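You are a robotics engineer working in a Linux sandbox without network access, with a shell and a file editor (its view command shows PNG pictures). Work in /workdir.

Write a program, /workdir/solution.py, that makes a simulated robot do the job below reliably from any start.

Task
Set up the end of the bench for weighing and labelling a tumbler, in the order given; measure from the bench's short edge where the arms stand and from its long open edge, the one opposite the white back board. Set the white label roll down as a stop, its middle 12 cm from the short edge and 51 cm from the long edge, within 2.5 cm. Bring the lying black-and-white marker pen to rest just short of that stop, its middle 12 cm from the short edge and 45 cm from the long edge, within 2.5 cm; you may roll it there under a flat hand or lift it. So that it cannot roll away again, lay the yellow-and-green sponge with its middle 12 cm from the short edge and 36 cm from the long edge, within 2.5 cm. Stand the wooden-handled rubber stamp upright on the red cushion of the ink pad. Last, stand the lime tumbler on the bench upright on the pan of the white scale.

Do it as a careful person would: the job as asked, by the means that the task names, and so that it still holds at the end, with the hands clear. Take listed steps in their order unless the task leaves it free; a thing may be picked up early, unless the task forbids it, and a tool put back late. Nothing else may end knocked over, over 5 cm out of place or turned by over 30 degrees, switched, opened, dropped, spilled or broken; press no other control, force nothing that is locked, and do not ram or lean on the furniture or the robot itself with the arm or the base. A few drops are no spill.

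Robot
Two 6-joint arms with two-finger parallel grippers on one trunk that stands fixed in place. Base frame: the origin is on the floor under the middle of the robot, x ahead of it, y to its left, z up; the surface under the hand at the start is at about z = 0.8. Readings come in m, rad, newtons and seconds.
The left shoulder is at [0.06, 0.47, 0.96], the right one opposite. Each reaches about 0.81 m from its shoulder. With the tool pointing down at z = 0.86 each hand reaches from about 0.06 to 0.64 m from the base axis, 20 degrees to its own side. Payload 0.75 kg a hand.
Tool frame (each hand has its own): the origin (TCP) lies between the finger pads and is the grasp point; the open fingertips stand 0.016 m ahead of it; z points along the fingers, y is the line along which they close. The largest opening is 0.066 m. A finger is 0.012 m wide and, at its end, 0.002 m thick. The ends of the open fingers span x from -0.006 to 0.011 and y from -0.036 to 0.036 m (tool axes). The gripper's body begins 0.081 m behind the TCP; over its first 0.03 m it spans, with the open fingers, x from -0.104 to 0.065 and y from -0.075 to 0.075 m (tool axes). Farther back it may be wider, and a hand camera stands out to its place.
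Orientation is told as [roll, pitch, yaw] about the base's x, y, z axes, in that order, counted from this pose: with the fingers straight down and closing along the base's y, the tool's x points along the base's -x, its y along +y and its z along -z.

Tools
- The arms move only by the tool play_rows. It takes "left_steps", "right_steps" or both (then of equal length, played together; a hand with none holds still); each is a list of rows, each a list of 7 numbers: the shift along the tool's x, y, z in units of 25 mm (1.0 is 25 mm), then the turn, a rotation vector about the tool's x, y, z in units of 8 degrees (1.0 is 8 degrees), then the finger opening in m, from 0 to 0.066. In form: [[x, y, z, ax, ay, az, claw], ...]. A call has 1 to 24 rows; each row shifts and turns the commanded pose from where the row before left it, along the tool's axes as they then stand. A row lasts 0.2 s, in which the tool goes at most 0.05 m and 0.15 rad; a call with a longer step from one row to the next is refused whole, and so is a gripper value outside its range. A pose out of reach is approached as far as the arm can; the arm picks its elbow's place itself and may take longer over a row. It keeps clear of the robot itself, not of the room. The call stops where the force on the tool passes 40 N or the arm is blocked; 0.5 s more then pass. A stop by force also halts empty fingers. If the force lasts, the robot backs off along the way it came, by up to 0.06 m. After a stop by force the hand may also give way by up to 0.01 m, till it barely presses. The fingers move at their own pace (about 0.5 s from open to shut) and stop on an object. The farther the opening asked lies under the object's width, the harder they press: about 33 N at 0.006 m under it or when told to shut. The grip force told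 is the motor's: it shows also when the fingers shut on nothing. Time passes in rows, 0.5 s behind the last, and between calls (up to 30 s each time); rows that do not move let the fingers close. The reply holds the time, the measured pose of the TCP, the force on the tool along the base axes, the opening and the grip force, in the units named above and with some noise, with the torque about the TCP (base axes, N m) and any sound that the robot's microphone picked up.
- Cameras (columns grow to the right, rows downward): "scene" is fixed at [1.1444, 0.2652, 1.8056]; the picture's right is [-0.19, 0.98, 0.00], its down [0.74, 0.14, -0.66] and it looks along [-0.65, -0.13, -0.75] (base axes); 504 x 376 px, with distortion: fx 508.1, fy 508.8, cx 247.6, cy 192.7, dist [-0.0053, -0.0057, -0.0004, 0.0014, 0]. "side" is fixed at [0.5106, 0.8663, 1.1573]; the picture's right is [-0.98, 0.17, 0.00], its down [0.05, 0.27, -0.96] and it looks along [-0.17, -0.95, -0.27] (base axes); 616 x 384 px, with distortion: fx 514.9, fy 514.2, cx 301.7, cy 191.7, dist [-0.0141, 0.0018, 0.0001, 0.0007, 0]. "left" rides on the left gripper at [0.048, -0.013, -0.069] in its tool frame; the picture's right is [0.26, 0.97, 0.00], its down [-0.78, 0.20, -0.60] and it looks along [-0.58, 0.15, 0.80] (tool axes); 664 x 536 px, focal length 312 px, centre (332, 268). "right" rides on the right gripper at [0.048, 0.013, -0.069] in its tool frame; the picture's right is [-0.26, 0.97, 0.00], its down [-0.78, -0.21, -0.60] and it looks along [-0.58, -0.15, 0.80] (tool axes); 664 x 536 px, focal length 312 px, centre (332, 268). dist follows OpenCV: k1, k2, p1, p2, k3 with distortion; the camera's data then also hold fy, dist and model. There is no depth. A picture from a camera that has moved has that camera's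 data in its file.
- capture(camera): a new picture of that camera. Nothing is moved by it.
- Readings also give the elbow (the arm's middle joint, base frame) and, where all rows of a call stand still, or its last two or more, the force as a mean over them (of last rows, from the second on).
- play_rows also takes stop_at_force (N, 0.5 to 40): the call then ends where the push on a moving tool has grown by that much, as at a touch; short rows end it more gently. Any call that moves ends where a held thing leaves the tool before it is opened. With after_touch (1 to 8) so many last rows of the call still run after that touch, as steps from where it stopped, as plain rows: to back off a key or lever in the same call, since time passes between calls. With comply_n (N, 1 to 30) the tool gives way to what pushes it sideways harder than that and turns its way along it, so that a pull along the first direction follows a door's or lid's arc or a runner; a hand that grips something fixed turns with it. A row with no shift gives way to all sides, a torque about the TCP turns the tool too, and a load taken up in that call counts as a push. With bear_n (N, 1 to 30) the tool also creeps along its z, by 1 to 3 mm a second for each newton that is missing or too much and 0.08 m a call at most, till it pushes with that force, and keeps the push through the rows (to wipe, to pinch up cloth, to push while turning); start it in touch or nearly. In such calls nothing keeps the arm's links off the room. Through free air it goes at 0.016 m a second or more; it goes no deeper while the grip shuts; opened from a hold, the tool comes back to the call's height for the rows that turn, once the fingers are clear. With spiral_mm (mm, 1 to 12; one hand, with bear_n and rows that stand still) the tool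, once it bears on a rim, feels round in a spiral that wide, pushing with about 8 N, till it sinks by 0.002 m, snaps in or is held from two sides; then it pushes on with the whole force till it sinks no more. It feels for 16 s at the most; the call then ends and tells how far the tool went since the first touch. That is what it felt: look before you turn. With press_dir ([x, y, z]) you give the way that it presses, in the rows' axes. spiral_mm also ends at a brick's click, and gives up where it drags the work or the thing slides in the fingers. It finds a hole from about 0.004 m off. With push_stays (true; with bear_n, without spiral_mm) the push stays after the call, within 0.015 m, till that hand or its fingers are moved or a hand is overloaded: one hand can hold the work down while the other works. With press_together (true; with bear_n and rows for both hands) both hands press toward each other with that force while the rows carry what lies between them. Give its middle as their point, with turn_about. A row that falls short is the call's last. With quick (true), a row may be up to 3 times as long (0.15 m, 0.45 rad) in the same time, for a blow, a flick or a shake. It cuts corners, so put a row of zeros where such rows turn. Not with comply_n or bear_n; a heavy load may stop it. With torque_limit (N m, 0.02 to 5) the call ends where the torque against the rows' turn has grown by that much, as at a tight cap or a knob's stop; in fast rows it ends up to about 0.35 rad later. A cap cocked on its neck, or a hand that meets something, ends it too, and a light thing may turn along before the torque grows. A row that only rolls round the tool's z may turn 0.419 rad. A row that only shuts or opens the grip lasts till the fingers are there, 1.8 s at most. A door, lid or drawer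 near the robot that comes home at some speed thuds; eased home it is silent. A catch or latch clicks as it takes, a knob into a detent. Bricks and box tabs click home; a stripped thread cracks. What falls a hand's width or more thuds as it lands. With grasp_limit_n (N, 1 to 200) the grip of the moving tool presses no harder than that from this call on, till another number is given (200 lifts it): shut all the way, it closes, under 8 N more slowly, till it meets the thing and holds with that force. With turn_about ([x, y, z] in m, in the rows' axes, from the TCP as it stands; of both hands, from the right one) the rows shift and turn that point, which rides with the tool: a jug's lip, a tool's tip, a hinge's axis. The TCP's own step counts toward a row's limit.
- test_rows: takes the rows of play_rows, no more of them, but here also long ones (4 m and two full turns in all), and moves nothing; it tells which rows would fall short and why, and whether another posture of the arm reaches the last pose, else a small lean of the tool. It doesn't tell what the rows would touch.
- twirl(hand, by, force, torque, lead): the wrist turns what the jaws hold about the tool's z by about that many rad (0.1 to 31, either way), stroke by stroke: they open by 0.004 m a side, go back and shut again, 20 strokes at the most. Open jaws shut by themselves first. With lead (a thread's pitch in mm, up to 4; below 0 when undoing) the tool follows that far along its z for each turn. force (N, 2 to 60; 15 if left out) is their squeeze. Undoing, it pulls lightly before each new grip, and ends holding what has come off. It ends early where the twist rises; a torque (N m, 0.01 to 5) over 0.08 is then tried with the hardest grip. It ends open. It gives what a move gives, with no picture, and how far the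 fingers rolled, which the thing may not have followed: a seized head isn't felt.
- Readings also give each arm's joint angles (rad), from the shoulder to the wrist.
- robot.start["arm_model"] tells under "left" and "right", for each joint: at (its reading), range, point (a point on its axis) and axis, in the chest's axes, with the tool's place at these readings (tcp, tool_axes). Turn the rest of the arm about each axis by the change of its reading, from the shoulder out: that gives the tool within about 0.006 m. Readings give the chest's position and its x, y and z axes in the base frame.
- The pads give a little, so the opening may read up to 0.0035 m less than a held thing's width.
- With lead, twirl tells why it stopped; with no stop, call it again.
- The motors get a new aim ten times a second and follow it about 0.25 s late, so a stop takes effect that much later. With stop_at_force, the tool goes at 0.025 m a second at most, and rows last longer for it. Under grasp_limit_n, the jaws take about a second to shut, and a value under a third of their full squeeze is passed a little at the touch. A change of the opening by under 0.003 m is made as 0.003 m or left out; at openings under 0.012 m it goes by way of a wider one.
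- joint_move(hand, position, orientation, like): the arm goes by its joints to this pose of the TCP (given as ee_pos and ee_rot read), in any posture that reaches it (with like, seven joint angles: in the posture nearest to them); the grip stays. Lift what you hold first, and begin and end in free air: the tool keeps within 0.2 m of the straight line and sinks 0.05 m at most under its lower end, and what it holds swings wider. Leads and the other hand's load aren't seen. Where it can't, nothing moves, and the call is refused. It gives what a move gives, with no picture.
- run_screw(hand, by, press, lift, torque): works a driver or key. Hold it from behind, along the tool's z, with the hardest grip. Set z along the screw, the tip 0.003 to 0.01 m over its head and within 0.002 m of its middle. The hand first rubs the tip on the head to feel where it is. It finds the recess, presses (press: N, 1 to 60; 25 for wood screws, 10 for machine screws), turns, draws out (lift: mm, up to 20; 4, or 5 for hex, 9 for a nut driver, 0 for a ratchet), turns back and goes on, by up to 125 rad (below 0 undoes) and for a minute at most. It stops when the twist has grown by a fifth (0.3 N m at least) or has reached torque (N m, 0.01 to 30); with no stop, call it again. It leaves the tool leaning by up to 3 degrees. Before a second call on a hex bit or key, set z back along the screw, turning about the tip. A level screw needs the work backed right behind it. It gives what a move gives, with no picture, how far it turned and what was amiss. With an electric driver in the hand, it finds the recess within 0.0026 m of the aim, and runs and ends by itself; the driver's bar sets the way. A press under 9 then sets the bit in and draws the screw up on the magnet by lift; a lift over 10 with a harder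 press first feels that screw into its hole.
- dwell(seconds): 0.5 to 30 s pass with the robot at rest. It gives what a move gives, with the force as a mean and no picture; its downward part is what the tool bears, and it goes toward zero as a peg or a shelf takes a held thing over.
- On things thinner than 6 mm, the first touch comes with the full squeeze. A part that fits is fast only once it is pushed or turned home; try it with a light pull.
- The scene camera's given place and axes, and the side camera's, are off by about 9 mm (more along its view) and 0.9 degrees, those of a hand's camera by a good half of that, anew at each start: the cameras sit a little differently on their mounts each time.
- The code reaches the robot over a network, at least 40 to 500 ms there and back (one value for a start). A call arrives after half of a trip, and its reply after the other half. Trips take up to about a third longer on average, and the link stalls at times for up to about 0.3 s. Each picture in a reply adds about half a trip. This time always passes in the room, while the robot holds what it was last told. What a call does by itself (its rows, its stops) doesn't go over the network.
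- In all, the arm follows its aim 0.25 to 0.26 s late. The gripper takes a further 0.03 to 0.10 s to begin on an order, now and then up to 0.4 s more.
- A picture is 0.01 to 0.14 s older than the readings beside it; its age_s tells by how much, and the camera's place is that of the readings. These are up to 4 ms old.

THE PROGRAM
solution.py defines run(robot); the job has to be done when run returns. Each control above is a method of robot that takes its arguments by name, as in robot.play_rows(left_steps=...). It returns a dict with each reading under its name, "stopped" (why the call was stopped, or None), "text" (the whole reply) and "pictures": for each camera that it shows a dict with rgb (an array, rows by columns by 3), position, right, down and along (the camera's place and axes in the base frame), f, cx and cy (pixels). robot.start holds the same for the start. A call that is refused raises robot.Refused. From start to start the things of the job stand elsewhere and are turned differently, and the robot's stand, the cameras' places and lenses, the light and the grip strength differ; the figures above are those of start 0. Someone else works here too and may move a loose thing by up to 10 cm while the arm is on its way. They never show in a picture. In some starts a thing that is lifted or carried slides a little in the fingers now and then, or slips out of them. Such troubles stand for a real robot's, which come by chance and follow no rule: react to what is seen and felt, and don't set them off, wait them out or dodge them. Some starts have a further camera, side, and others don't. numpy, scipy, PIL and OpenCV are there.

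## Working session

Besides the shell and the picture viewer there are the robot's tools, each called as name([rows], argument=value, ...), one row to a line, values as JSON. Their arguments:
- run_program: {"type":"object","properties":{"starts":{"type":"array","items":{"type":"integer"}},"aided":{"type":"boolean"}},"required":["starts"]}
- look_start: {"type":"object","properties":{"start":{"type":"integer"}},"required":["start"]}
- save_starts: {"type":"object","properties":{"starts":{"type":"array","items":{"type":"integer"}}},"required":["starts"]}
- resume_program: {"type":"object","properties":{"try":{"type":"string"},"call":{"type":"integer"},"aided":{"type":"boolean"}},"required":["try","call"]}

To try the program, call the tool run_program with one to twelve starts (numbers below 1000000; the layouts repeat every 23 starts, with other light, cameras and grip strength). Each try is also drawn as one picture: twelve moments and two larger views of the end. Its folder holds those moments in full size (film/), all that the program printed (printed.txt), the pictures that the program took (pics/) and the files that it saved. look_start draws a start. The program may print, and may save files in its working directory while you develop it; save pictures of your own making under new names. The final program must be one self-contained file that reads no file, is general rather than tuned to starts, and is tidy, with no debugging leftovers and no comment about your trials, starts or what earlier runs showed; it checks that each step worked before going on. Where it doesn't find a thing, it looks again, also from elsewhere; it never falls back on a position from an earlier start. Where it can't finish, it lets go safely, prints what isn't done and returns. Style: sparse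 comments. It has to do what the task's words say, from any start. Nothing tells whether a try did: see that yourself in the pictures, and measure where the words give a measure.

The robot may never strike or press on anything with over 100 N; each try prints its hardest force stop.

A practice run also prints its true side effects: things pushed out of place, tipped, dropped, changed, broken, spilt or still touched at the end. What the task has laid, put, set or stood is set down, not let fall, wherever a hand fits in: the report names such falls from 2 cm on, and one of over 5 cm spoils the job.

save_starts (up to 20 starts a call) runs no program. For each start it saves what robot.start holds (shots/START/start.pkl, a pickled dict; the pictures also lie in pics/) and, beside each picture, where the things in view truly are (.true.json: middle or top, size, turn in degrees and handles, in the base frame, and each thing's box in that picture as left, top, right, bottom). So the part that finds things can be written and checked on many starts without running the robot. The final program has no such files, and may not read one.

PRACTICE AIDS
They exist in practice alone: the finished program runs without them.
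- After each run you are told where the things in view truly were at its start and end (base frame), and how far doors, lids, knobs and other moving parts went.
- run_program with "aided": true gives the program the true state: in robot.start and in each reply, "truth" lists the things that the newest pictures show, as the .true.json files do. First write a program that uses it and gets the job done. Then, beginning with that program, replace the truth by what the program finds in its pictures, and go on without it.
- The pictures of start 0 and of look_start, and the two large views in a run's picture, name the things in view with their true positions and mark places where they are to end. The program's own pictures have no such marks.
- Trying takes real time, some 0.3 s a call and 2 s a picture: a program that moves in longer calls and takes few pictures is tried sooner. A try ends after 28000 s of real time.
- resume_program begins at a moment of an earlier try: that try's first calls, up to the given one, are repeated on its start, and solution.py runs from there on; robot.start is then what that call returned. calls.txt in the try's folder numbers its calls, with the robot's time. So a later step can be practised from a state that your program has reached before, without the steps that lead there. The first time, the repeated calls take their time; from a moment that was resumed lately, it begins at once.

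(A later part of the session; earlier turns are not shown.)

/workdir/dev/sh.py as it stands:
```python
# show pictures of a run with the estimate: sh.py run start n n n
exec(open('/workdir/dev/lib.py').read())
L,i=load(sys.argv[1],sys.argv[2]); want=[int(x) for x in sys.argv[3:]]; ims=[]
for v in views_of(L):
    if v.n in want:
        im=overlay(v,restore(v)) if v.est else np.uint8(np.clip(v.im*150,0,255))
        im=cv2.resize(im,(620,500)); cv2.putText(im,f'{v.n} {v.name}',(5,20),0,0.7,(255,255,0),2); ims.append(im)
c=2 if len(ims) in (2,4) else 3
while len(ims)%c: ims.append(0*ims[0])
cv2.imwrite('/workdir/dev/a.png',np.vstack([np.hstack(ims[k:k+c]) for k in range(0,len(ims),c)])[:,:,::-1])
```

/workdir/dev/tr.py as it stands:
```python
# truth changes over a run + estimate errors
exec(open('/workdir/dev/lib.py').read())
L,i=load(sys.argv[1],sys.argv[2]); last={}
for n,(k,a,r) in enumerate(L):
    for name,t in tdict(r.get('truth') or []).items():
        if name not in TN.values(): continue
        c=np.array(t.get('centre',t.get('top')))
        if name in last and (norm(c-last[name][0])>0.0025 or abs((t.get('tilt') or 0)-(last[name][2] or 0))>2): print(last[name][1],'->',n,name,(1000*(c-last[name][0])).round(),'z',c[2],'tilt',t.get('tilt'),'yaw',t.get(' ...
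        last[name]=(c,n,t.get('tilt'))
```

run_program(starts=[21,25,26,46,47,52,53,54,55,57], aided=true)

```text
start 21: the program ran to its end; ended at 293 s after 158 calls; force stops 0; side effects: none; picture: runs/022_start21/film.png
truly, at the start (base frame, m): label roll middle [0.304, -0.381, 0.822], turned -26.0 degrees; bench top top [0.95, -0.19, 0.8], turned -90.0 degrees; marker pen middle [0.495, 0.021, 0.809], turned 0.0 degrees; sponge middle [0.614, 0.097, 0.816]; rubber stamp middle [0.493, -0.287, 0.839], turned -63.0 degrees; ink pad top [0.653, -0.368, 0.814], turned -75.0 degrees; lime travel tumbler middle [0.545, -0.098, 0.897], turned 79.0 degrees; kitchen scale pan top [0.679, -0.098, 0.818], turned 180.0 degrees; tumbler lid middle [0.545, -0.098, 0.985], turned 79.0 degrees; kitchen scale tare button middle [0.624, 0.006, 0.819], slid to -0.0 (shut 0.0, open 0.002); kitchen scale middle [0.679, -0.08, 0.809], turned 180.0 degrees
truly, at the end (base frame, m): label roll middle [0.355, -0.201, 0.822], turned -23.0 degrees; bench top top [0.95, -0.19, 0.8], turned -90.0 degrees; marker pen middle [0.347, -0.143, 0.809], turned -7.0 degrees; sponge middle [0.351, -0.055, 0.816]; rubber stamp middle [0.657, -0.369, 0.853], turned -74.0 degrees; ink pad top [0.653, -0.368, 0.814], turned -75.0 degrees; lime travel tumbler middle [0.667, -0.11, 0.915], turned 100.0 degrees; kitchen scale pan top [0.679, -0.098, 0.818], turned 180.0 degrees
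truly, parts that move: kitchen scale tare button slides from 0 (shut) to 2 (open) mm: -0 at the start, -0 to -0 on the way, -0 at the end; top drawer unit drawer slides from 0 (shut) to 455 (open) mm: 0 at the start, 0 to 0 on the way, 0 at the end; right counter flask box lid turns from 0 (shut) to 170 (open) degrees: -0 at the start, -0 to -0 on the way, -0 at the end
 18 MISHAP something has moved
All five things are in place.
calls 158 pictures 59 cpu 36

start 25: the program ran to its end; ended at 298 s after 151 calls; force stops 0; side effects: none; picture: runs/022_start25/film.png
truly, at the start (base frame, m): label roll middle [0.305, -0.409, 0.822], turned 64.0 degrees; marker pen middle [0.301, -0.127, 0.809], turned 0.0 degrees; sponge middle [0.457, 0.06, 0.816]; rubber stamp middle [0.507, -0.362, 0.839], turned 84.0 degrees; ink pad top [0.597, -0.386, 0.814], turned -79.0 degrees; lime travel tumbler middle [0.52, -0.164, 0.897], turned -175.0 degrees; kitchen scale pan top [0.677, -0.148, 0.818], turned 180.0 degrees; tumbler lid middle [0.52, -0.164, 0.985], turned -175.0 degrees; kitchen scale tare button middle [0.622, -0.044, 0.819], slid to -0.0 (shut 0.0, open 0.002)
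truly, at the end (base frame, m): label roll middle [0.352, -0.257, 0.822], turned 64.0 degrees; marker pen middle [0.349, -0.194, 0.809], turned 1.0 degrees; sponge middle [0.35, -0.112, 0.816]; rubber stamp middle [0.601, -0.388, 0.853], turned 100.0 degrees; ink pad top [0.597, -0.386, 0.814], turned -79.0 degrees; lime travel tumbler middle [0.679, -0.145, 0.915], turned -156.0 degrees; kitchen scale pan top [0.677, -0.148, 0.818], turned 180.0 degrees
truly, parts that move: kitchen scale tare button slides from 0 (shut) to 2 (open) mm: -0 at the start, -0 to -0 on the way, -0 at the end; top drawer unit drawer slides from 0 (shut) to 455 (open) mm: 0 at the start, 0 to 0 on the way, 0 at the end; right counter flask box lid turns from 0 (shut) to 170 (open) degrees: -0 at the start, -0 to -0 on the way, -0 at the end
All five things are in place.
calls 151 pictures 56 cpu 37

start 26: the program ran to its end; ended at 308 s after 165 calls; force stops 0; side effects: none; picture: runs/022_start26/film.png
truly, at the start (base frame, m): label roll middle [0.395, -0.317, 0.822], turned 14.0 degrees; marker pen middle [0.431, 0.001, 0.809], turned 0.0 degrees; sponge middle [0.427, 0.164, 0.816]; rubber stamp middle [0.472, -0.252, 0.839], turned 116.0 degrees; ink pad top [0.655, -0.299, 0.814], turned -57.0 degrees; lime travel tumbler middle [0.491, -0.109, 0.897], turned 90.0 degrees; kitchen scale pan top [0.652, -0.048, 0.818], turned 180.0 degrees; tumbler lid middle [0.491, -0.109, 0.985], turned 90.0 degrees; ink pad middle [0.685, -0.279, 0.808], turned -57.0 degrees; kitchen scale tare button middle [0.597, 0.056, 0.819], slid to -0.0 (shut 0.0, open 0.002); kitchen scale middle [0.652, -0.03, 0.809], turned 180.0 degrees
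truly, at the end (base frame, m): label roll middle [0.355, -0.164, 0.822], turned 14.0 degrees; marker pen middle [0.354, -0.091, 0.809], turned 0.0 degrees; sponge middle [0.353, -0.01, 0.816]; rubber stamp middle [0.658, -0.296, 0.853], turned 116.0 degrees; ink pad top [0.655, -0.299, 0.814], turned -57.0 degrees; lime travel tumbler middle [0.638, -0.06, 0.915], turned 110.0 degrees; kitchen scale pan top [0.652, -0.048, 0.818], turned 180.0 degrees
truly, parts that move: kitchen scale tare button slides from 0 (shut) to 2 (open) mm: -0 at the start, -0 to -0 on the way, -0 at the end; top drawer unit drawer slides from 0 (shut) to 455 (open) mm: 0 at the start, 0 to 0 on the way, 0 at the end; right counter flask box lid turns from 0 (shut) to 170 (open) degrees: -0 at the start, -0 to -0 on the way, -0 at the end
 27 MISHAP the roll slipped out of the fingers
All five things are in place.
calls 165 pictures 62 cpu 39

start 46: the program ran to its end; ended at 291 s after 156 calls; force stops 0; side effects: none; picture: runs/022_start46/film.png
truly, at the start (base frame, m): label roll middle [0.36, 0.04, 0.822], turned 33.0 degrees; marker pen middle [0.35, 0.25, 0.809], turned 0.0 degrees; sponge middle [0.441, 0.328, 0.816]; rubber stamp middle [0.452, 0.058, 0.839], turned -94.0 degrees; ink pad top [0.529, -0.04, 0.814], turned -87.0 degrees; lime travel tumbler middle [0.429, 0.138, 0.897], turned -86.0 degrees; kitchen scale pan top [0.605, 0.172, 0.818], turned 180.0 degrees; tumbler lid middle [0.429, 0.138, 0.985], turned -86.0 degrees; ink pad middle [0.565, -0.038, 0.808], turned -87.0 degrees; kitchen scale tare button middle [0.55, 0.276, 0.819], slid to -0.0 (shut 0.0, open 0.002); kitchen scale middle [0.605, 0.19, 0.809], turned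 180.0 degrees; tumbler lid middle [0.78, -0.08, 0.985], turned 180.0 degrees; travel tumbler middle [0.78, -0.08, 0.897], turned 180.0 degrees
truly, at the end (base frame, m): label roll middle [0.354, -0.106, 0.822], turned -7.0 degrees; marker pen middle [0.349, -0.045, 0.809], turned 0.0 degrees; sponge middle [0.348, 0.049, 0.816]; rubber stamp middle [0.531, -0.041, 0.853], turned -88.0 degrees; ink pad top [0.529, -0.04, 0.814], turned -87.0 degrees; lime travel tumbler middle [0.606, 0.17, 0.915], turned -86.0 degrees; kitchen scale pan top [0.605, 0.172, 0.818], turned 180.0 degrees; tumbler lid middle [0.606, 0.17, 1.003], turned -86.0 degrees; kitchen scale tare button middle [0.55, 0.276, 0.819], slid to -0.0 (shut 0.0, open 0.002)
truly, parts that move: kitchen scale tare button slides from 0 (shut) to 2 (open) mm: -0 at the start, -0 to -0 on the way, -0 at the end; right counter flask box lid turns from 0 (shut) to 170 (open) degrees: -0 at the start, -0 to -0 on the way, -0 at the end; middle counter flask box lid turns from 0 (shut) to 170 (open) degrees: -0 at the start, -0 to -0 on the way, -0 at the end
All five things are in place.
calls 156 pictures 56 cpu 39

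start 47: the program ran to its end; ended at 304 s after 156 calls; force stops 0; side effects: none; picture: runs/022_start47/film.png
truly, at the start (base frame, m): label roll middle [0.476, -0.355, 0.822], turned 88.0 degrees; marker pen middle [0.525, -0.061, 0.809], turned 0.0 degrees; sponge middle [0.559, 0.098, 0.816]; rubber stamp middle [0.482, -0.276, 0.839], turned -176.0 degrees; ink pad top [0.687, -0.324, 0.814], turned 156.0 degrees; lime travel tumbler middle [0.504, -0.199, 0.897], turned 42.0 degrees; kitchen scale pan top [0.695, -0.148, 0.818], turned -180.0 degrees; tumbler lid middle [0.504, -0.199, 0.985], turned 43.0 degrees; kitchen scale tare button middle [0.64, -0.044, 0.819], slid to -0.0 (shut 0.0, open 0.002)
truly, at the end (base frame, m): label roll middle [0.352, -0.253, 0.822], turned 89.0 degrees; marker pen middle [0.351, -0.187, 0.809], turned 0.0 degrees; sponge middle [0.349, -0.106, 0.816]; rubber stamp middle [0.688, -0.324, 0.853], turned 156.0 degrees; ink pad top [0.687, -0.324, 0.814], turned 156.0 degrees; lime travel tumbler middle [0.683, -0.163, 0.915], turned 62.0 degrees; kitchen scale pan top [0.695, -0.148, 0.818], turned 180.0 degrees
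truly, parts that move: kitchen scale tare button slides from 0 (shut) to 2 (open) mm: -0 at the start, -0 to -0 on the way, -0 at the end; top drawer unit drawer slides from 0 (shut) to 455 (open) mm: 0 at the start, 0 to 0 on the way, 0 at the end; right counter flask box lid turns from 0 (shut) to 170 (open) degrees: -0 at the start, -0 to -0 on the way, -0 at the end
All five things are in place.
calls 156 pictures 56 cpu 36

start 52: the program ran to its end; ended at 359 s after 166 calls; force stops 0; side effects: none; picture: runs/022_start52/film.png
truly, at the start (base frame, m): label roll middle [0.278, -0.173, 0.822], turned 0.0 degrees; marker pen middle [0.378, 0.05, 0.809], turned 0.0 degrees; sponge middle [0.346, 0.211, 0.816]; rubber stamp middle [0.478, -0.329, 0.839], turned -163.0 degrees; ink pad top [0.662, -0.231, 0.814], turned -171.0 degrees; lime travel tumbler middle [0.469, -0.095, 0.897], turned 115.0 degrees; kitchen scale pan top [0.634, -0.048, 0.818], turned 180.0 degrees; tumbler lid middle [0.469, -0.095, 0.985], turned 115.0 degrees; kitchen scale tare button middle [0.579, 0.056, 0.819], slid to -0.0 (shut 0.0, open 0.002); kitchen scale middle [0.634, -0.03, 0.809], turned 180.0 degrees
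truly, at the end (base frame, m): label roll middle [0.352, -0.157, 0.822], turned -19.0 degrees; bench top top [0.95, -0.14, 0.8], turned -90.0 degrees; marker pen middle [0.354, -0.088, 0.809], turned 0.0 degrees; sponge middle [0.351, -0.009, 0.816]; rubber stamp middle [0.667, -0.229, 0.853], turned -10.0 degrees; ink pad top [0.662, -0.231, 0.814], turned -171.0 degrees; lime travel tumbler middle [0.632, -0.045, 0.915], turned 136.0 degrees; kitchen scale pan top [0.634, -0.048, 0.818], turned 180.0 degrees
truly, parts that move: kitchen scale tare button slides from 0 (shut) to 2 (open) mm: -0 at the start, -0 to -0 on the way, -0 at the end; top drawer unit drawer slides from 0 (shut) to 455 (open) mm: 0 at the start, 0 to 0 on the way, 0 at the end; right counter flask box lid turns from 0 (shut) to 170 (open) degrees: -0 at the start, -0 to -0 on the way, -0 at the end
 38 MISHAP the pen is not where it was
All five things are in place.
calls 166 pictures 64 cpu 42

start 53: the program ran to its end; ended at 276 s after 151 calls; force stops 0; side effects: none; picture: runs/022_start53/film.png
truly, at the start (base frame, m): label roll middle [0.263, -0.369, 0.822], turned 61.0 degrees; marker pen middle [0.375, -0.078, 0.809], turned 0.0 degrees; sponge middle [0.509, 0.056, 0.816]; rubber stamp middle [0.512, -0.325, 0.839], turned -24.0 degrees; ink pad top [0.713, -0.337, 0.814], turned 116.0 degrees; lime travel tumbler middle [0.502, -0.22, 0.897], turned 0.0 degrees; kitchen scale pan top [0.661, -0.148, 0.818], turned 180.0 degrees; tumbler lid middle [0.502, -0.22, 0.985], turned 0.0 degrees; kitchen scale tare button middle [0.606, -0.044, 0.819], slid to -0.0 (shut 0.0, open 0.002); kitchen scale middle [0.661, -0.13, 0.809], turned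 180.0 degrees
truly, at the end (base frame, m): label roll middle [0.351, -0.255, 0.822], turned 60.0 degrees; marker pen middle [0.35, -0.19, 0.809], turned 0.0 degrees; sponge middle [0.35, -0.109, 0.816]; rubber stamp middle [0.718, -0.334, 0.853], turned -63.0 degrees; ink pad top [0.713, -0.337, 0.814], turned 116.0 degrees; lime travel tumbler middle [0.664, -0.147, 0.915], turned 20.0 degrees; kitchen scale pan top [0.661, -0.148, 0.818], turned 180.0 degrees
truly, parts that move: kitchen scale tare button slides from 0 (shut) to 2 (open) mm: -0 at the start, -0 to -0 on the way, -0 at the end; top drawer unit drawer slides from 0 (shut) to 455 (open) mm: 0 at the start, 0 to 0 on the way, 0 at the end; right counter flask box lid turns from 0 (shut) to 170 (open) degrees: -0 at the start, -0 to -0 on the way, -0 at the end; middle counter flask box lid turns from 0 (shut) to 170 (open) degrees: -0 at the start, -0 to -0 on the way, -0 at the end
All five things are in place.
calls 151 pictures 57 cpu 37

start 54: the program ran to its end; ended at 296 s after 171 calls; force stops 0; side effects: none; picture: runs/022_start54/film.png
truly, at the start (base frame, m): label roll middle [0.336, -0.253, 0.822], turned 108.0 degrees; marker pen middle [0.459, 0.025, 0.809], turned 0.0 degrees; sponge middle [0.456, 0.177, 0.816]; rubber stamp middle [0.476, -0.262, 0.839], turned 0.0 degrees; ink pad top [0.563, -0.31, 0.814], turned -88.0 degrees; lime travel tumbler middle [0.468, -0.08, 0.897], turned 26.0 degrees; kitchen scale pan top [0.63, -0.048, 0.818], turned 180.0 degrees; tumbler lid middle [0.468, -0.08, 0.985], turned 26.0 degrees; kitchen scale tare button middle [0.575, 0.056, 0.819], slid to -0.0 (shut 0.0, open 0.002); ink pad middle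 [0.599, -0.308, 0.808], turned -88.0 degrees; kitchen scale middle [0.63, -0.03, 0.809], turned 180.0 degrees
truly, at the end (base frame, m): label roll middle [0.352, -0.156, 0.822], turned 108.0 degrees; bench top top [0.95, -0.14, 0.8], turned -90.0 degrees; marker pen middle [0.352, -0.103, 0.809], turned -6.0 degrees; sponge middle [0.352, -0.014, 0.816]; rubber stamp middle [0.565, -0.31, 0.853], turned -88.0 degrees; ink pad top [0.563, -0.31, 0.814], turned -88.0 degrees; lime travel tumbler middle [0.631, -0.051, 0.915], turned 44.0 degrees; kitchen scale pan top [0.63, -0.048, 0.818], turned 180.0 degrees
truly, parts that move: kitchen scale tare button slides from 0 (shut) to 2 (open) mm: -0 at the start, -0 to -0 on the way, -0 at the end; top drawer unit drawer slides from 0 (shut) to 455 (open) mm: 0 at the start, 0 to 0 on the way, 0 at the end; right counter flask box lid turns from 0 (shut) to 170 (open) degrees: -0 at the start, -0 to -0 on the way, -0 at the end
127   REFUGE True [0.0, -0.0, -2.2, -0.4, -0.3, 0.0]
All five things are in place.
calls 171 pictures 62 cpu 41

start 55: the program ran to its end; ended at 290 s after 153 calls; force stops 0; side effects: none; picture: runs/022_start55/film.png
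truly, at the start (base frame, m): label roll middle [0.352, -0.347, 0.822], turned 118.0 degrees; marker pen middle [0.32, -0.026, 0.809], turned 0.0 degrees; sponge middle [0.352, 0.114, 0.816]; rubber stamp middle [0.38, -0.238, 0.839], turned -171.0 degrees; ink pad top [0.597, -0.298, 0.814], turned -46.0 degrees; lime travel tumbler middle [0.492, -0.043, 0.897], turned 81.0 degrees; kitchen scale pan top [0.633, -0.048, 0.818], turned 180.0 degrees; tumbler lid middle [0.492, -0.043, 0.985], turned 81.0 degrees; kitchen scale tare button middle [0.578, 0.056, 0.819], slid to -0.0 (shut 0.0, open 0.002); kitchen scale middle [0.633, -0.03, 0.809], turned 180.0 degrees
truly, at the end (base frame, m): label roll middle [0.353, -0.164, 0.822], turned -161.0 degrees; bench top top [0.95, -0.14, 0.8], turned -90.0 degrees; marker pen middle [0.352, -0.096, 0.809], turned 0.0 degrees; sponge middle [0.349, -0.014, 0.816]; rubber stamp middle [0.601, -0.299, 0.853], turned 134.0 degrees; ink pad top [0.597, -0.298, 0.814], turned -46.0 degrees; lime travel tumbler middle [0.634, -0.049, 0.915], turned 103.0 degrees; kitchen scale pan top [0.633, -0.048, 0.818], turned 180.0 degrees
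truly, parts that move: kitchen scale tare button slides from 0 (shut) to 2 (open) mm: -0 at the start, -0 to -0 on the way, -0 at the end; top drawer unit drawer slides from 0 (shut) to 455 (open) mm: 0 at the start, 0 to 0 on the way, 0 at the end; right counter flask box lid turns from 0 (shut) to 170 (open) degrees: -0 at the start, -0 to -0 on the way, -0 at the end
All five things are in place.
calls 153 pictures 57 cpu 36

start 57: the program ran to its end; ended at 265 s after 146 calls; force stops 0; side effects: none; picture: runs/022_start57/film.png
truly, at the start (base frame, m): label roll middle [0.409, -0.224, 0.822], turned 80.0 degrees; marker pen middle [0.428, 0.021, 0.809], turned 0.0 degrees; sponge middle [0.531, 0.263, 0.816]; rubber stamp middle [0.474, -0.129, 0.839], turned 83.0 degrees; ink pad top [0.681, -0.268, 0.814], turned 99.0 degrees; lime travel tumbler middle [0.492, -0.042, 0.897], turned -38.0 degrees; kitchen scale pan top [0.647, -0.048, 0.818], turned 180.0 degrees; tumbler lid middle [0.492, -0.042, 0.985], turned -38.0 degrees; kitchen scale tare button middle [0.592, 0.056, 0.819], slid to -0.0 (shut 0.0, open 0.002); kitchen scale middle [0.647, -0.03, 0.809], turned 180.0 degrees; ink pad middle [0.645, -0.274, 0.808], turned 99.0 degrees
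truly, at the end (base frame, m): label roll middle [0.35, -0.16, 0.822], turned 81.0 degrees; marker pen middle [0.353, -0.102, 0.809], turned -7.0 degrees; sponge middle [0.351, -0.005, 0.816]; rubber stamp middle [0.685, -0.267, 0.853], turned 89.0 degrees; ink pad top [0.681, -0.268, 0.814], turned 99.0 degrees; lime travel tumbler middle [0.633, -0.062, 0.915], turned -17.0 degrees; kitchen scale pan top [0.647, -0.048, 0.818], turned 180.0 degrees
truly, parts that move: kitchen scale tare button slides from 0 (shut) to 2 (open) mm: -0 at the start, -0 to -0 on the way, -0 at the end; top drawer unit drawer slides from 0 (shut) to 455 (open) mm: 0 at the start, 0 to 0 on the way, 0 at the end; right counter flask box lid turns from 0 (shut) to 170 (open) degrees: -0 at the start, -0 to -0 on the way, -0 at the end
All five things are in place.
calls 146 pictures 55 cpu 34
```

run_program(starts=[58,59,60,61,62,63,64,65,66,67,68,70], aided=true)

```text
start 58: the program ran to its end; ended at 286 s after 155 calls; force stops 0; side effects: none; picture: runs/023_start58/film.png
truly, at the start (base frame, m): label roll middle [0.452, -0.3, 0.822], turned -169.0 degrees; marker pen middle [0.413, 0.084, 0.809], turned 0.0 degrees; sponge middle [0.5, 0.274, 0.816]; rubber stamp middle [0.525, -0.101, 0.839], turned 176.0 degrees; ink pad top [0.564, -0.308, 0.814], turned -63.0 degrees; lime travel tumbler middle [0.517, 0.025, 0.897], turned 5.0 degrees; kitchen scale pan top [0.659, -0.048, 0.818], turned 180.0 degrees; tumbler lid middle [0.517, 0.025, 0.985], turned 5.0 degrees; ink pad middle [0.596, -0.291, 0.808], turned -63.0 degrees; kitchen scale tare button middle [0.604, 0.056, 0.819], slid to -0.0 (shut 0.0, open 0.002); kitchen scale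 middle [0.659, -0.03, 0.809], turned 180.0 degrees
truly, at the end (base frame, m): label roll middle [0.349, -0.153, 0.822], turned 172.0 degrees; marker pen middle [0.353, -0.09, 0.809], turned -8.0 degrees; sponge middle [0.356, -0.009, 0.816]; rubber stamp middle [0.566, -0.308, 0.853], turned 115.0 degrees; ink pad top [0.564, -0.308, 0.814], turned -63.0 degrees; lime travel tumbler middle [0.646, -0.064, 0.915], turned 5.0 degrees; kitchen scale pan top [0.659, -0.048, 0.818], turned 180.0 degrees
truly, parts that move: kitchen scale tare button slides from 0 (shut) to 2 (open) mm: -0 at the start, -0 to -0 on the way, -0 at the end; top drawer unit drawer slides from 0 (shut) to 455 (open) mm: 0 at the start, 0 to 0 on the way, 0 at the end; right counter flask box lid turns from 0 (shut) to 170 (open) degrees: -0 at the start, -0 to -0 on the way, -0 at the end
All five things are in place.
calls 155 pictures 56 cpu 31

start 59: the program ran to its end; ended at 273 s after 146 calls; force stops 0; side effects: none; picture: runs/023_start59/film.png
truly, at the start (base frame, m): label roll middle [0.424, -0.326, 0.822], turned 44.0 degrees; bench top top [0.95, -0.14, 0.8], turned -90.0 degrees; marker pen middle [0.308, 0.0, 0.809], turned 0.0 degrees; sponge middle [0.572, 0.212, 0.816]; rubber stamp middle [0.481, -0.228, 0.839], turned -99.0 degrees; ink pad top [0.669, -0.302, 0.814], turned -22.0 degrees; lime travel tumbler middle [0.476, -0.115, 0.897], turned 154.0 degrees; kitchen scale pan top [0.661, -0.048, 0.818], turned 180.0 degrees; tumbler lid middle [0.476, -0.115, 0.985], turned 154.0 degrees; kitchen scale tare button middle [0.606, 0.056, 0.819], slid to -0.0 (shut 0.0, open 0.002); kitchen scale middle [0.661, -0.03, 0.809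], turned 180.0 degrees
truly, at the end (base frame, m): label roll middle [0.35, -0.153, 0.822], turned 45.0 degrees; bench top top [0.95, -0.14, 0.8], turned -90.0 degrees; marker pen middle [0.351, -0.089, 0.809], turned 0.0 degrees; sponge middle [0.347, -0.007, 0.816]; rubber stamp middle [0.673, -0.299, 0.853], turned 171.0 degrees; ink pad top [0.669, -0.302, 0.814], turned -22.0 degrees; lime travel tumbler middle [0.645, -0.063, 0.915], turned 174.0 degrees; kitchen scale pan top [0.661, -0.048, 0.818], turned 180.0 degrees
truly, parts that move: kitchen scale tare button slides from 0 (shut) to 2 (open) mm: -0 at the start, -0 to -0 on the way, -0 at the end; top drawer unit drawer slides from 0 (shut) to 455 (open) mm: 0 at the start, 0 to 0 on the way, 0 at the end; right counter flask box lid turns from 0 (shut) to 170 (open) degrees: -0 at the start, -0 to -0 on the way, -0 at the end
All five things are in place.
calls 146 pictures 56 cpu 32

start 60: the program ran to its end; ended at 330 s after 157 calls; force stops 0; side effects: none; picture: runs/023_start60/film.png
truly, at the start (base frame, m): label roll middle [0.396, -0.11, 0.822], turned 42.0 degrees; bench top top [0.95, -0.14, 0.8], turned -90.0 degrees; marker pen middle [0.411, -0.037, 0.809], turned 0.0 degrees; sponge middle [0.445, 0.208, 0.816]; rubber stamp middle [0.448, -0.256, 0.839], turned 82.0 degrees; ink pad top [0.622, -0.213, 0.814], turned -162.0 degrees; lime travel tumbler middle [0.498, -0.096, 0.897], turned 167.0 degrees; kitchen scale pan top [0.646, -0.048, 0.818], turned 180.0 degrees; tumbler lid middle [0.498, -0.096, 0.985], turned 167.0 degrees; kitchen scale tare button middle [0.591, 0.056, 0.819], slid to -0.0 (shut 0.0, open 0.002); kitchen scale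 middle [0.646, -0.03, 0.809], turned 180.0 degrees; ink pad middle [0.634, -0.247, 0.808], turned -162.0 degrees
truly, at the end (base frame, m): label roll middle [0.352, -0.152, 0.822], turned 42.0 degrees; bench top top [0.95, -0.14, 0.8], turned -90.0 degrees; marker pen middle [0.353, -0.099, 0.809], turned -14.0 degrees; sponge middle [0.351, -0.005, 0.816]; rubber stamp middle [0.628, -0.213, 0.853], turned 27.0 degrees; ink pad top [0.623, -0.213, 0.814], turned -162.0 degrees; lime travel tumbler middle [0.626, -0.045, 0.915], turned -178.0 degrees; kitchen scale pan top [0.646, -0.048, 0.818], turned 180.0 degrees
truly, parts that move: kitchen scale tare button slides from 0 (shut) to 2 (open) mm: -0 at the start, -0 to -0 on the way, -0 at the end; top drawer unit drawer slides from 0 (shut) to 455 (open) mm: 0 at the start, 0 to 0 on the way, 0 at the end; right counter flask box lid turns from 0 (shut) to 170 (open) degrees: -0 at the start, -0 to -0 on the way, -0 at the end
 39 MISHAP the pen is not where it was
All five things are in place.
calls 157 pictures 64 cpu 36

start 61: the program ran to its end; ended at 268 s after 146 calls; force stops 0; side effects: none; picture: runs/023_start61/film.png
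truly, at the start (base frame, m): label roll middle [0.297, -0.159, 0.822], turned -171.0 degrees; marker pen middle [0.35, 0.241, 0.809], turned 0.0 degrees; sponge middle [0.361, 0.344, 0.816]; rubber stamp middle [0.44, 0.049, 0.839], turned -4.0 degrees; ink pad top [0.633, -0.063, 0.814], turned -21.0 degrees; lime travel tumbler middle [0.348, 0.151, 0.897], turned -122.0 degrees; kitchen scale pan top [0.605, 0.163, 0.818], turned -180.0 degrees; tumbler lid middle [0.348, 0.151, 0.985], turned -122.0 degrees; kitchen scale tare button middle [0.55, 0.267, 0.819], slid to -0.0 (shut 0.0, open 0.002); kitchen scale middle [0.605, 0.181, 0.809], turned -180.0 degrees; ink pad middle [0.646, -0.029, 0.808], turned -21.0 degrees
truly, at the end (base frame, m): label roll middle [0.351, -0.107, 0.822], turned -171.0 degrees; marker pen middle [0.352, -0.05, 0.809], turned -1.0 degrees; sponge middle [0.347, 0.036, 0.816]; rubber stamp middle [0.639, -0.068, 0.853], turned -12.0 degrees; ink pad top [0.633, -0.063, 0.814], turned -21.0 degrees; lime travel tumbler middle [0.607, 0.161, 0.915], turned -122.0 degrees; kitchen scale pan top [0.605, 0.163, 0.818], turned -180.0 degrees; tumbler lid middle [0.607, 0.161, 1.003], turned -122.0 degrees; kitchen scale tare button middle [0.55, 0.267, 0.819], slid to -0.0 (shut 0.0, open 0.002)
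truly, parts that move: kitchen scale tare button slides from 0 (shut) to 2 (open) mm: -0 at the start, -0 to -0 on the way, -0 at the end; right counter flask box lid turns from 0 (shut) to 170 (open) degrees: -0 at the start, -0 to -0 on the way, -0 at the end; middle counter flask box lid turns from 0 (shut) to 170 (open) degrees: -0 at the start, -0 to -0 on the way, -0 at the end
All five things are in place.
calls 146 pictures 57 cpu 35

start 62: the program ran to its end; ended at 294 s after 143 calls; force stops 0; side effects: none; picture: runs/023_start62/film.png
truly, at the start (base frame, m): label roll middle [0.418, -0.2, 0.822], turned -135.0 degrees; marker pen middle [0.365, 0.101, 0.809], turned 0.0 degrees; sponge middle [0.434, 0.207, 0.816]; rubber stamp middle [0.441, -0.284, 0.839], turned -174.0 degrees; ink pad top [0.605, -0.26, 0.814], turned -173.0 degrees; lime travel tumbler middle [0.493, -0.058, 0.897], turned -79.0 degrees; kitchen scale pan top [0.628, -0.048, 0.818], turned 180.0 degrees; tumbler lid middle [0.493, -0.058, 0.985], turned -79.0 degrees; kitchen scale tare button middle [0.573, 0.056, 0.819], slid to -0.0 (shut 0.0, open 0.002); kitchen scale middle [0.628, -0.03, 0.809], turned 180.0 degrees
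truly, at the end (base frame, m): label roll middle [0.348, -0.155, 0.822], turned -136.0 degrees; marker pen middle [0.352, -0.101, 0.809], turned -15.0 degrees; sponge middle [0.348, -0.003, 0.816]; rubber stamp middle [0.608, -0.257, 0.853], turned -167.0 degrees; ink pad top [0.605, -0.26, 0.814], turned -173.0 degrees; lime travel tumbler middle [0.628, -0.05, 0.915], turned -61.0 degrees; kitchen scale pan top [0.628, -0.048, 0.818], turned 180.0 degrees
truly, parts that move: kitchen scale tare button slides from 0 (shut) to 2 (open) mm: -0 at the start, -0 to -0 on the way, -0 at the end; top drawer unit drawer slides from 0 (shut) to 455 (open) mm: 0 at the start, 0 to 0 on the way, 0 at the end; right counter flask box lid turns from 0 (shut) to 170 (open) degrees: -0 at the start, -0 to -0 on the way, -0 at the end
102   REFUGE False [-1.0, -0.8, -18.8, 1.4, 1.5, 3.9]
All five things are in place.
calls 143 pictures 55 cpu 31

start 63: the program ran to its end; ended at 313 s after 161 calls; force stops 0; side effects: none; picture: runs/023_start63/film.png
truly, at the start (base frame, m): label roll middle [0.386, -0.399, 0.822], turned -23.0 degrees; marker pen middle [0.391, -0.11, 0.809], turned 0.0 degrees; sponge middle [0.509, 0.079, 0.816]; rubber stamp middle [0.482, -0.326, 0.839], turned -1.0 degrees; ink pad top [0.744, -0.402, 0.814], turned 24.0 degrees; lime travel tumbler middle [0.549, -0.177, 0.897], turned -69.0 degrees; kitchen scale pan top [0.686, -0.148, 0.818], turned -180.0 degrees; tumbler lid middle [0.549, -0.177, 0.985], turned -69.0 degrees; kitchen scale tare button middle [0.631, -0.044, 0.819], slid to -0.0 (shut 0.0, open 0.002)
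truly, at the end (base frame, m): label roll middle [0.353, -0.268, 0.822], turned -23.0 degrees; marker pen middle [0.353, -0.204, 0.809], turned 0.0 degrees; sponge middle [0.351, -0.102, 0.816]; rubber stamp middle [0.746, -0.4, 0.853], turned 24.0 degrees; ink pad top [0.744, -0.402, 0.814], turned 24.0 degrees; lime travel tumbler middle [0.687, -0.15, 0.915], turned -49.0 degrees; kitchen scale pan top [0.686, -0.148, 0.818], turned -180.0 degrees
truly, parts that move: kitchen scale tare button slides from 0 (shut) to 2 (open) mm: -0 at the start, -0 to -0 on the way, -0 at the end; top drawer unit drawer slides from 0 (shut) to 455 (open) mm: 0 at the start, 0 to 0 on the way, 0 at the end; right counter flask box lid turns from 0 (shut) to 170 (open) degrees: -0 at the start, -0 to -0 on the way, -0 at the end
All five things are in place.
calls 161 pictures 56 cpu 32

start 64: the program ran to its end; ended at 293 s after 156 calls; force stops 0; side effects: none; picture: runs/023_start64/film.png
truly, at the start (base frame, m): label roll middle [0.466, -0.399, 0.822], turned 115.0 degrees; marker pen middle [0.497, 0.021, 0.809], turned 0.0 degrees; sponge middle [0.497, 0.153, 0.816]; rubber stamp middle [0.488, -0.298, 0.839], turned -179.0 degrees; ink pad top [0.65, -0.288, 0.814], turned -78.0 degrees; lime travel tumbler middle [0.513, -0.126, 0.897], turned -147.0 degrees; kitchen scale pan top [0.676, -0.098, 0.818], turned 180.0 degrees; tumbler lid middle [0.513, -0.126, 0.985], turned -147.0 degrees; kitchen scale tare button middle [0.621, 0.006, 0.819], slid to -0.0 (shut 0.0, open 0.002)
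truly, at the end (base frame, m): label roll middle [0.35, -0.213, 0.822], turned 156.0 degrees; marker pen middle [0.347, -0.151, 0.809], turned -14.0 degrees; sponge middle [0.352, -0.059, 0.816]; rubber stamp middle [0.654, -0.285, 0.853], turned 104.0 degrees; ink pad top [0.65, -0.288, 0.814], turned -78.0 degrees; lime travel tumbler middle [0.661, -0.111, 0.915], turned -127.0 degrees; kitchen scale pan top [0.676, -0.098, 0.818], turned 180.0 degrees
truly, parts that move: kitchen scale tare button slides from 0 (shut) to 2 (open) mm: -0 at the start, -0 to -0 on the way, -0 at the end; top drawer unit drawer slides from 0 (shut) to 455 (open) mm: 0 at the start, 0 to 0 on the way, 0 at the end; right counter flask box lid turns from 0 (shut) to 170 (open) degrees: -0 at the start, -0 to -0 on the way, -0 at the end
All five things are in place.
calls 156 pictures 57 cpu 34

start 65: the program ran to its end; ended at 260 s after 147 calls; force stops 0; side effects: none; picture: runs/023_start65/film.png
truly, at the start (base frame, m): label roll middle [0.347, -0.288, 0.822], turned -71.0 degrees; bench top top [0.95, -0.19, 0.8], turned -90.0 degrees; marker pen middle [0.488, 0.051, 0.809], turned 0.0 degrees; sponge middle [0.488, 0.179, 0.816]; rubber stamp middle [0.516, -0.211, 0.839], turned -89.0 degrees; ink pad top [0.631, -0.332, 0.814], turned 106.0 degrees; lime travel tumbler middle [0.523, -0.087, 0.897], turned 0.0 degrees; kitchen scale pan top [0.655, -0.098, 0.818], turned 180.0 degrees; tumbler lid middle [0.523, -0.087, 0.985], turned 0.0 degrees; kitchen scale tare button middle [0.6, 0.006, 0.819], slid to -0.0 (shut 0.0, open 0.002); ink pad middle [0.596, -0.342, 0.808], turned 106.0 degrees
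truly, at the end (base frame, m): label roll middle [0.352, -0.205, 0.822], turned -70.0 degrees; bench top top [0.95, -0.19, 0.8], turned -90.0 degrees; marker pen middle [0.35, -0.151, 0.809], turned -13.0 degrees; sponge middle [0.349, -0.061, 0.816]; rubber stamp middle [0.638, -0.332, 0.853], turned -83.0 degrees; ink pad top [0.631, -0.332, 0.814], turned 106.0 degrees; lime travel tumbler middle [0.657, -0.097, 0.915], turned 20.0 degrees; kitchen scale pan top [0.655, -0.098, 0.818], turned 180.0 degrees
truly, parts that move: kitchen scale tare button slides from 0 (shut) to 2 (open) mm: -0 at the start, -0 to -0 on the way, -0 at the end; top drawer unit drawer slides from 0 (shut) to 455 (open) mm: 0 at the start, 0 to 0 on the way, 0 at the end; right counter flask box lid turns from 0 (shut) to 170 (open) degrees: -0 at the start, -0 to -0 on the way, -0 at the end
All five things are in place.
calls 147 pictures 55 cpu 33

start 66: the program ran to its end; ended at 242 s after 148 calls; force stops 0; side effects: none; picture: runs/023_start66/film.png
truly, at the start (base frame, m): label roll middle [0.286, -0.36, 0.822], turned 137.0 degrees; bench top top [0.95, -0.24, 0.8], turned -90.0 degrees; marker pen middle [0.371, -0.085, 0.809], turned 0.0 degrees; sponge middle [0.446, 0.043, 0.816]; rubber stamp middle [0.521, -0.407, 0.839], turned -78.0 degrees; ink pad top [0.661, -0.352, 0.814], turned -103.0 degrees; lime travel tumbler middle [0.47, -0.187, 0.897], turned 129.0 degrees; kitchen scale pan top [0.694, -0.148, 0.818], turned -180.0 degrees; tumbler lid middle [0.47, -0.187, 0.985], turned 129.0 degrees; kitchen scale tare button middle [0.639, -0.044, 0.819], slid to -0.0 (shut 0.0, open 0.002); ink pad middle [0.696, -0.36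, 0.808], turned -103.0 degrees
truly, at the end (base frame, m): label roll middle [0.351, -0.253, 0.822], turned 138.0 degrees; bench top top [0.95, -0.24, 0.8], turned -90.0 degrees; marker pen middle [0.355, -0.198, 0.809], turned -6.0 degrees; sponge middle [0.453, 0.077, 0.816]; rubber stamp middle [0.521, -0.407, 0.839], turned -78.0 degrees; ink pad top [0.661, -0.352, 0.814], turned -103.0 degrees; lime travel tumbler middle [0.47, -0.187, 0.897], turned 129.0 degrees; kitchen scale pan top [0.694, -0.148, 0.818], turned -180.0 degrees; tumbler lid middle [0.47, -0.187, 0.985], turned 129.0 degrees
truly, parts that move: kitchen scale tare button slides from 0 (shut) to 2 (open) mm: -0 at the start, -0 to -0 on the way, -0 at the end; top drawer unit drawer slides from 0 (shut) to 455 (open) mm: 0 at the start, 0 to 0 on the way, 0 at the end
 40 MISHAP the pen is not where it was
 86 RIGHTING
 97 MISHAP the fingers did not get the sponge
Stopped: the sponge cannot be found
Not done: lay the sponge before the pen; stand the stamp on the ink pad's cushion; stand the tumbler on the scale
calls 148 pictures 72 cpu 37

start 67: the program ran to its end; ended at 290 s after 152 calls; force stops 0; side effects: none; picture: runs/023_start67/film.png
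truly, at the start (base frame, m): label roll middle [0.304, -0.381, 0.822], turned -26.0 degrees; bench top top [0.95, -0.19, 0.8], turned -90.0 degrees; marker pen middle [0.495, 0.021, 0.809], turned 0.0 degrees; sponge middle [0.614, 0.097, 0.816]; rubber stamp middle [0.493, -0.287, 0.839], turned -63.0 degrees; ink pad top [0.653, -0.368, 0.814], turned -75.0 degrees; lime travel tumbler middle [0.545, -0.098, 0.897], turned 79.0 degrees; kitchen scale pan top [0.679, -0.098, 0.818], turned 180.0 degrees; tumbler lid middle [0.545, -0.098, 0.985], turned 79.0 degrees; kitchen scale tare button middle [0.624, 0.006, 0.819], slid to -0.0 (shut 0.0, open 0.002)
truly, at the end (base frame, m): label roll middle [0.35, -0.202, 0.822], turned -25.0 degrees; bench top top [0.95, -0.19, 0.8], turned -90.0 degrees; marker pen middle [0.345, -0.147, 0.809], turned -7.0 degrees; sponge middle [0.351, -0.057, 0.816]; rubber stamp middle [0.657, -0.367, 0.853], turned -77.0 degrees; ink pad top [0.653, -0.368, 0.814], turned -75.0 degrees; lime travel tumbler middle [0.664, -0.11, 0.915], turned 101.0 degrees; kitchen scale pan top [0.679, -0.098, 0.818], turned 180.0 degrees
truly, parts that move: kitchen scale tare button slides from 0 (shut) to 2 (open) mm: -0 at the start, -0 to -0 on the way, -0 at the end; top drawer unit drawer slides from 0 (shut) to 455 (open) mm: 0 at the start, 0 to 0 on the way, 0 at the end; right counter flask box lid turns from 0 (shut) to 170 (open) degrees: -0 at the start, -0 to -0 on the way, -0 at the end
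All five things are in place.
calls 152 pictures 55 cpu 31

start 68: the program ran to its end; ended at 242 s after 150 calls; force stops 0; side effects: none; picture: runs/023_start68/film.png
truly, at the start (base frame, m): label roll middle [0.347, -0.281, 0.822], turned 158.0 degrees; bench top top [1.0, -0.14, 0.8], turned -90.0 degrees; marker pen middle [0.366, -0.02, 0.809], turned 0.0 degrees; sponge middle [0.407, 0.105, 0.816]; rubber stamp middle [0.447, -0.285, 0.839], turned 62.0 degrees; ink pad top [0.622, -0.302, 0.814], turned -102.0 degrees; lime travel tumbler middle [0.521, 0.022, 0.897], turned -5.0 degrees; kitchen scale pan top [0.655, -0.082, 0.818], turned -180.0 degrees; tumbler lid middle [0.521, 0.022, 0.985], turned -5.0 degrees; ink pad middle [0.657, -0.31, 0.808], turned -102.0 degrees; kitchen scale tare button middle [0.6, 0.022, 0.819], slid to -0.0 (shut 0.0, open 0.002); kitchen scale middle [0.655, -0.064, 0.809], turned -180.0 degrees
truly, at the end (base frame, m): label roll middle [0.405, -0.154, 0.822], turned 159.0 degrees; bench top top [1.0, -0.14, 0.8], turned -90.0 degrees; marker pen middle [0.401, -0.089, 0.808], turned 0.0 degrees; sponge middle [0.416, 0.151, 0.816]; rubber stamp middle [0.447, -0.285, 0.839], turned 62.0 degrees; ink pad top [0.622, -0.302, 0.814], turned -102.0 degrees; lime travel tumbler middle [0.521, 0.022, 0.897], turned -5.0 degrees; kitchen scale pan top [0.655, -0.082, 0.818], turned -180.0 degrees
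truly, parts that move: kitchen scale tare button slides from 0 (shut) to 2 (open) mm: -0 at the start, -0 to -0 on the way, -0 at the end; top drawer unit drawer slides from 0 (shut) to 455 (open) mm: 0 at the start, 0 to 0 on the way, 0 at the end; right counter flask box lid turns from 0 (shut) to 170 (open) degrees: -0 at the start, -0 to -0 on the way, -0 at the end
 42 MISHAP the pen is not where it was
 88 RIGHTING
 99 MISHAP the fingers did not get the sponge
Stopped: the sponge cannot be found
Not done: lay the sponge before the pen; stand the stamp on the ink pad's cushion; stand the tumbler on the scale
calls 150 pictures 75 cpu 39

start 70: the program ran to its end; ended at 286 s after 154 calls; force stops 0; side effects: none; picture: runs/023_start70/film.png
truly, at the start (base frame, m): label roll middle [0.476, -0.355, 0.822], turned 88.0 degrees; bench top top [0.95, -0.24, 0.8], turned -90.0 degrees; marker pen middle [0.525, -0.061, 0.809], turned 0.0 degrees; sponge middle [0.559, 0.098, 0.816]; rubber stamp middle [0.482, -0.276, 0.839], turned -176.0 degrees; ink pad top [0.687, -0.324, 0.814], turned 156.0 degrees; lime travel tumbler middle [0.504, -0.199, 0.897], turned 42.0 degrees; kitchen scale pan top [0.695, -0.148, 0.818], turned 180.0 degrees; tumbler lid middle [0.504, -0.199, 0.985], turned 42.0 degrees; kitchen scale tare button middle [0.64, -0.044, 0.819], slid to -0.0 (shut 0.0, open 0.002); ink pad middle [0.672, -0.357, 0.808], turned 156.0 degrees; kitchen scale middle [0.695, -0.13, 0.809], turned 180.0 degrees
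truly, at the end (base frame, m): label roll middle [0.352, -0.257, 0.822], turned 109.0 degrees; bench top top [0.95, -0.24, 0.8], turned -90.0 degrees; marker pen middle [0.351, -0.189, 0.809], turned 0.0 degrees; sponge middle [0.353, -0.109, 0.816]; rubber stamp middle [0.688, -0.328, 0.853], turned 156.0 degrees; ink pad top [0.687, -0.324, 0.814], turned 156.0 degrees; lime travel tumbler middle [0.687, -0.16, 0.915], turned 61.0 degrees; kitchen scale pan top [0.695, -0.148, 0.818], turned 180.0 degrees
truly, parts that move: kitchen scale tare button slides from 0 (shut) to 2 (open) mm: -0 at the start, -0 to -0 on the way, -0 at the end; top drawer unit drawer slides from 0 (shut) to 455 (open) mm: 0 at the start, 0 to 0 on the way, 0 at the end; right counter flask box lid turns from 0 (shut) to 170 (open) degrees: -0 at the start, -0 to -0 on the way, -0 at the end
All five things are in place.
calls 154 pictures 56 cpu 33
```

```bash
cd /workdir && export OMP_NUM_THREADS=1 OPENBLAS_NUM_THREADS=1 && for s in 66 68; do grep -A32 "PLAN sponge" runs/023_start$s/notes.txt | head -44 | cut -c1-130; python dev/tr.py 23 $s | grep sponge; done; python dev/sh.py 23 66 74 78 87 94 96 98
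```

```text
 71 PLAN sponge left  [0.0, 0.0, 38.0]
 72     move 0.03 miss [0.3, -3.9, -3.7, -1.2, -0.6, 0.3]
 73     move 0.03 miss [0.3, 5.8, -1.3, -1.0, -0.1, -0.0]
 74   look left sp1.4 sc1.1  [6, 3, 4] [3.6, -1.3, -0.4]
 75     move 0.012 miss [1.4, -0.8, 0.2, -0.3, -0.0, 0.1]
 76     move 0.012 miss [-0.5, -0.3, -1.3, 0.3, 0.1, -0.3]
 77   look left sp1.3 sc1.0  [6, 3, 3] [3.7, -1.3, -0.7]
 78     move 0.012 miss [-1.5, -0.4, -0.6, 0.2, 0.1, -0.1]
 79     move 0.012 miss [-0.8, -0.4, 1.3, -0.2, -0.3, 0.1]
 80     move 0.012 miss [0.9, -0.6, 1.7, -0.2, 0.1, 0.1]
 81     move 0.004 miss [1.2, -0.2, -1.9, -0.0, 0.0, 0.1]
 82     move 0.004 miss [1.3, 0.8, 3.6, -0.2, -0.1, 0.1]
 83     move 0.004 miss [-1.5, 0.8, -2.9, -0.1, 0.2, 0.0]
 84     move 0.007 miss [-0.9, -1.2, -0.6, 0.3, 0.0, -0.2]
 85   gripped 0.0448 0.1 [-1.0016, -1.5037, 0.4077, 3.0639, -1.7001, -3.3312]
 86 RIGHTING
 87   look left   [6, 3, 2] [3.7, -1.5, -1.1]
 88     move 0.006 miss [-0.8, 2.0, -1.3, 0.3, 0.3, 0.0]
 90     move 0.01 miss [1.4, -0.3, 3.9, 0.1, -0.1, 0.3]
 91     move 0.006 miss [0.6, -1.0, -0.7, -0.2, -0.4, -0.1]
 93     move 0.012 miss [-1.6, -0.2, -3.4, 0.5, 0.5, 0.1]
 94     move 0.015 miss [1.0, 1.0, 3.1, -0.6, -0.2, 0.0]
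 95   look left   [6, 3, 2] [3.8, -1.3, -0.8]
 96     move 0.015 miss [-0.1, 0.2, 0.8, 0.1, -0.0, -0.2]
 97   look left sc1.1  [7, 3, 2] [3.9, -1.1, -0.7]
 97 MISHAP the fingers did not get the sponge
 98   look scene ro1.4 pe1.3 st1.3 pa1.4 tu1.4 sc1.3
 99   look side st1.2 pa1.4 tu1.4 sc1.3
100   look scene ro1.4 pe1.3 st1.3 pa1.4 tu1.4 sc1.3
101   look side st1.2 pa1.4 tu1.4 sc1.3
101 FIND ['sponge'] ('left', np.float64(0.448194395592686), np.float64(0.044358652952708015), 0)
102     move 0.03 miss [-1.3, -0.8, -0.8, -0.2, 0.5, -0.3]
103   look left pe1.1 sc1.3  [4, 4, 1] [3.6, -0.8, -1.1]
81 -> 82 sponge [0. 3. 3.] z 0.819 tilt None yaw None
82 -> 83 sponge [1. 3. 4.] z 0.823 tilt None yaw None
83 -> 84 sponge [11.  1. 10.] z 0.833 tilt None yaw None
87 -> 88 sponge [  1. -27.   1.] z 0.834 tilt None yaw None
90 -> 91 sponge [ -6.  51. -17.] z 0.816 tilt None yaw None
 73 PLAN sponge left  [0.0, 0.0, 30.0]
 74     move 0.03 miss [-1.1, -1.2, -3.0, -1.1, -0.4, -0.1]
 75     move 0.03 miss [3.4, 2.6, -4.4, -0.7, 0.6, 0.0]
 76   look left sp1.4 tu1.3  [-1, -9, 4] [-0.1, -1.1, -1.8]
 77     move 0.012 miss [1.2, 0.5, 0.3, -0.7, -0.1, -0.1]
 78     move 0.012 miss [0.4, -0.5, 3.2, 0.1, -0.1, 0.2]
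 79     move 0.012 miss [-0.9, 0.8, -1.2, 0.3, 0.2, -0.2]
 80   look left sp1.3 tu1.1  [-1, -9, 3] [0.0, -1.1, -2.1]
 81     move 0.004 miss [-0.2, -1.9, -3.0, -0.3, 0.1, -0.0]
 82     move 0.004 miss [2.1, 1.5, 3.8, -0.1, -0.2, 0.1]
 83     move 0.004 miss [-0.7, 0.9, -2.4, -0.0, -0.0, 0.3]
 84     move 0.007 miss [-0.8, -1.8, -0.7, 0.4, 0.0, -0.2]
 85   gripped 0.045 0.1 [-0.9721, -2.1693, 0.967, 3.2716, 0.0354, -4.9954]
 86   STOPPED stopped in row 3 (left hand): the held thing left the tool; the commanded pose is now the measured one 0.0227 7.3
 88 RIGHTING
 89   look left   [-3, -10, 3] [-0.0, -0.9, -2.4]
 90     move 0.006 miss [-1.0, -1.0, 0.4, 0.2, -0.0, -0.4]
 92     move 0.01 miss [0.7, 0.3, 4.2, -0.1, -0.1, 0.4]
 93     move 0.006 miss [1.7, 0.2, -1.4, -0.3, -0.3, 0.1]
 95     move 0.012 miss [-1.8, 0.7, -1.1, 0.4, 0.3, -0.2]
 96     move 0.015 miss [1.5, -0.7, 1.6, -0.8, -0.2, 0.6]
 97   look left   [-1, -8, 4] [0.2, -1.3, -2.0]
 98     move 0.015 miss [-0.9, 1.6, 0.8, 0.5, 0.3, -0.2]
 99   look left tu1.2  [-1, -7, 6] [0.3, -1.5, -2.2]
 99 MISHAP the fingers did not get the sponge
100   look scene pe1.0 st1.2 pa1.4 tu1.4 sc1.3
101   look side ro1.1 pe1.3 st1.1 pa1.4 tu1.4 sc1.3
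102   look scene pe1.0 st1.2 pa1.4 tu1.4 sc1.3
103   look side ro1.1 pe1.3 st1.2 pa1.4 tu1.4 sc1.3
103 FIND ['sponge'] ('left', np.float64(0.40811021494627553), np.float64(0.10468540409467543), 0)
104     move 0.03 miss [-1.3, 0.3, -3.0, 0.1, 0.0, -0.1]
105   look left ro1.3 pe1.1 tu1.4 sc1.1  [0, -4, 3] [0.0, -2.1, -0.7]
106   look scene ro1.4 pe1.1 st1.2 pa1.4 tu1.4 sc1.3
81 -> 82 sponge [0. 2. 2.] z 0.818 tilt None yaw None
82 -> 83 sponge [1. 3. 3.] z 0.821 tilt None yaw None
83 -> 84 sponge [ 3.  2. 14.] z 0.835 tilt None yaw None
84 -> 85 sponge [ 2.  2. -2.] z 0.833 tilt None yaw None
89 -> 90 sponge [  1. -24.   0.] z 0.833 tilt None yaw None
92 -> 93 sponge [ 2. 25.  2.] z 0.835 tilt None yaw None
94 -> 95 sponge [ -1.  35. -19.] z 0.816 tilt None yaw None
```

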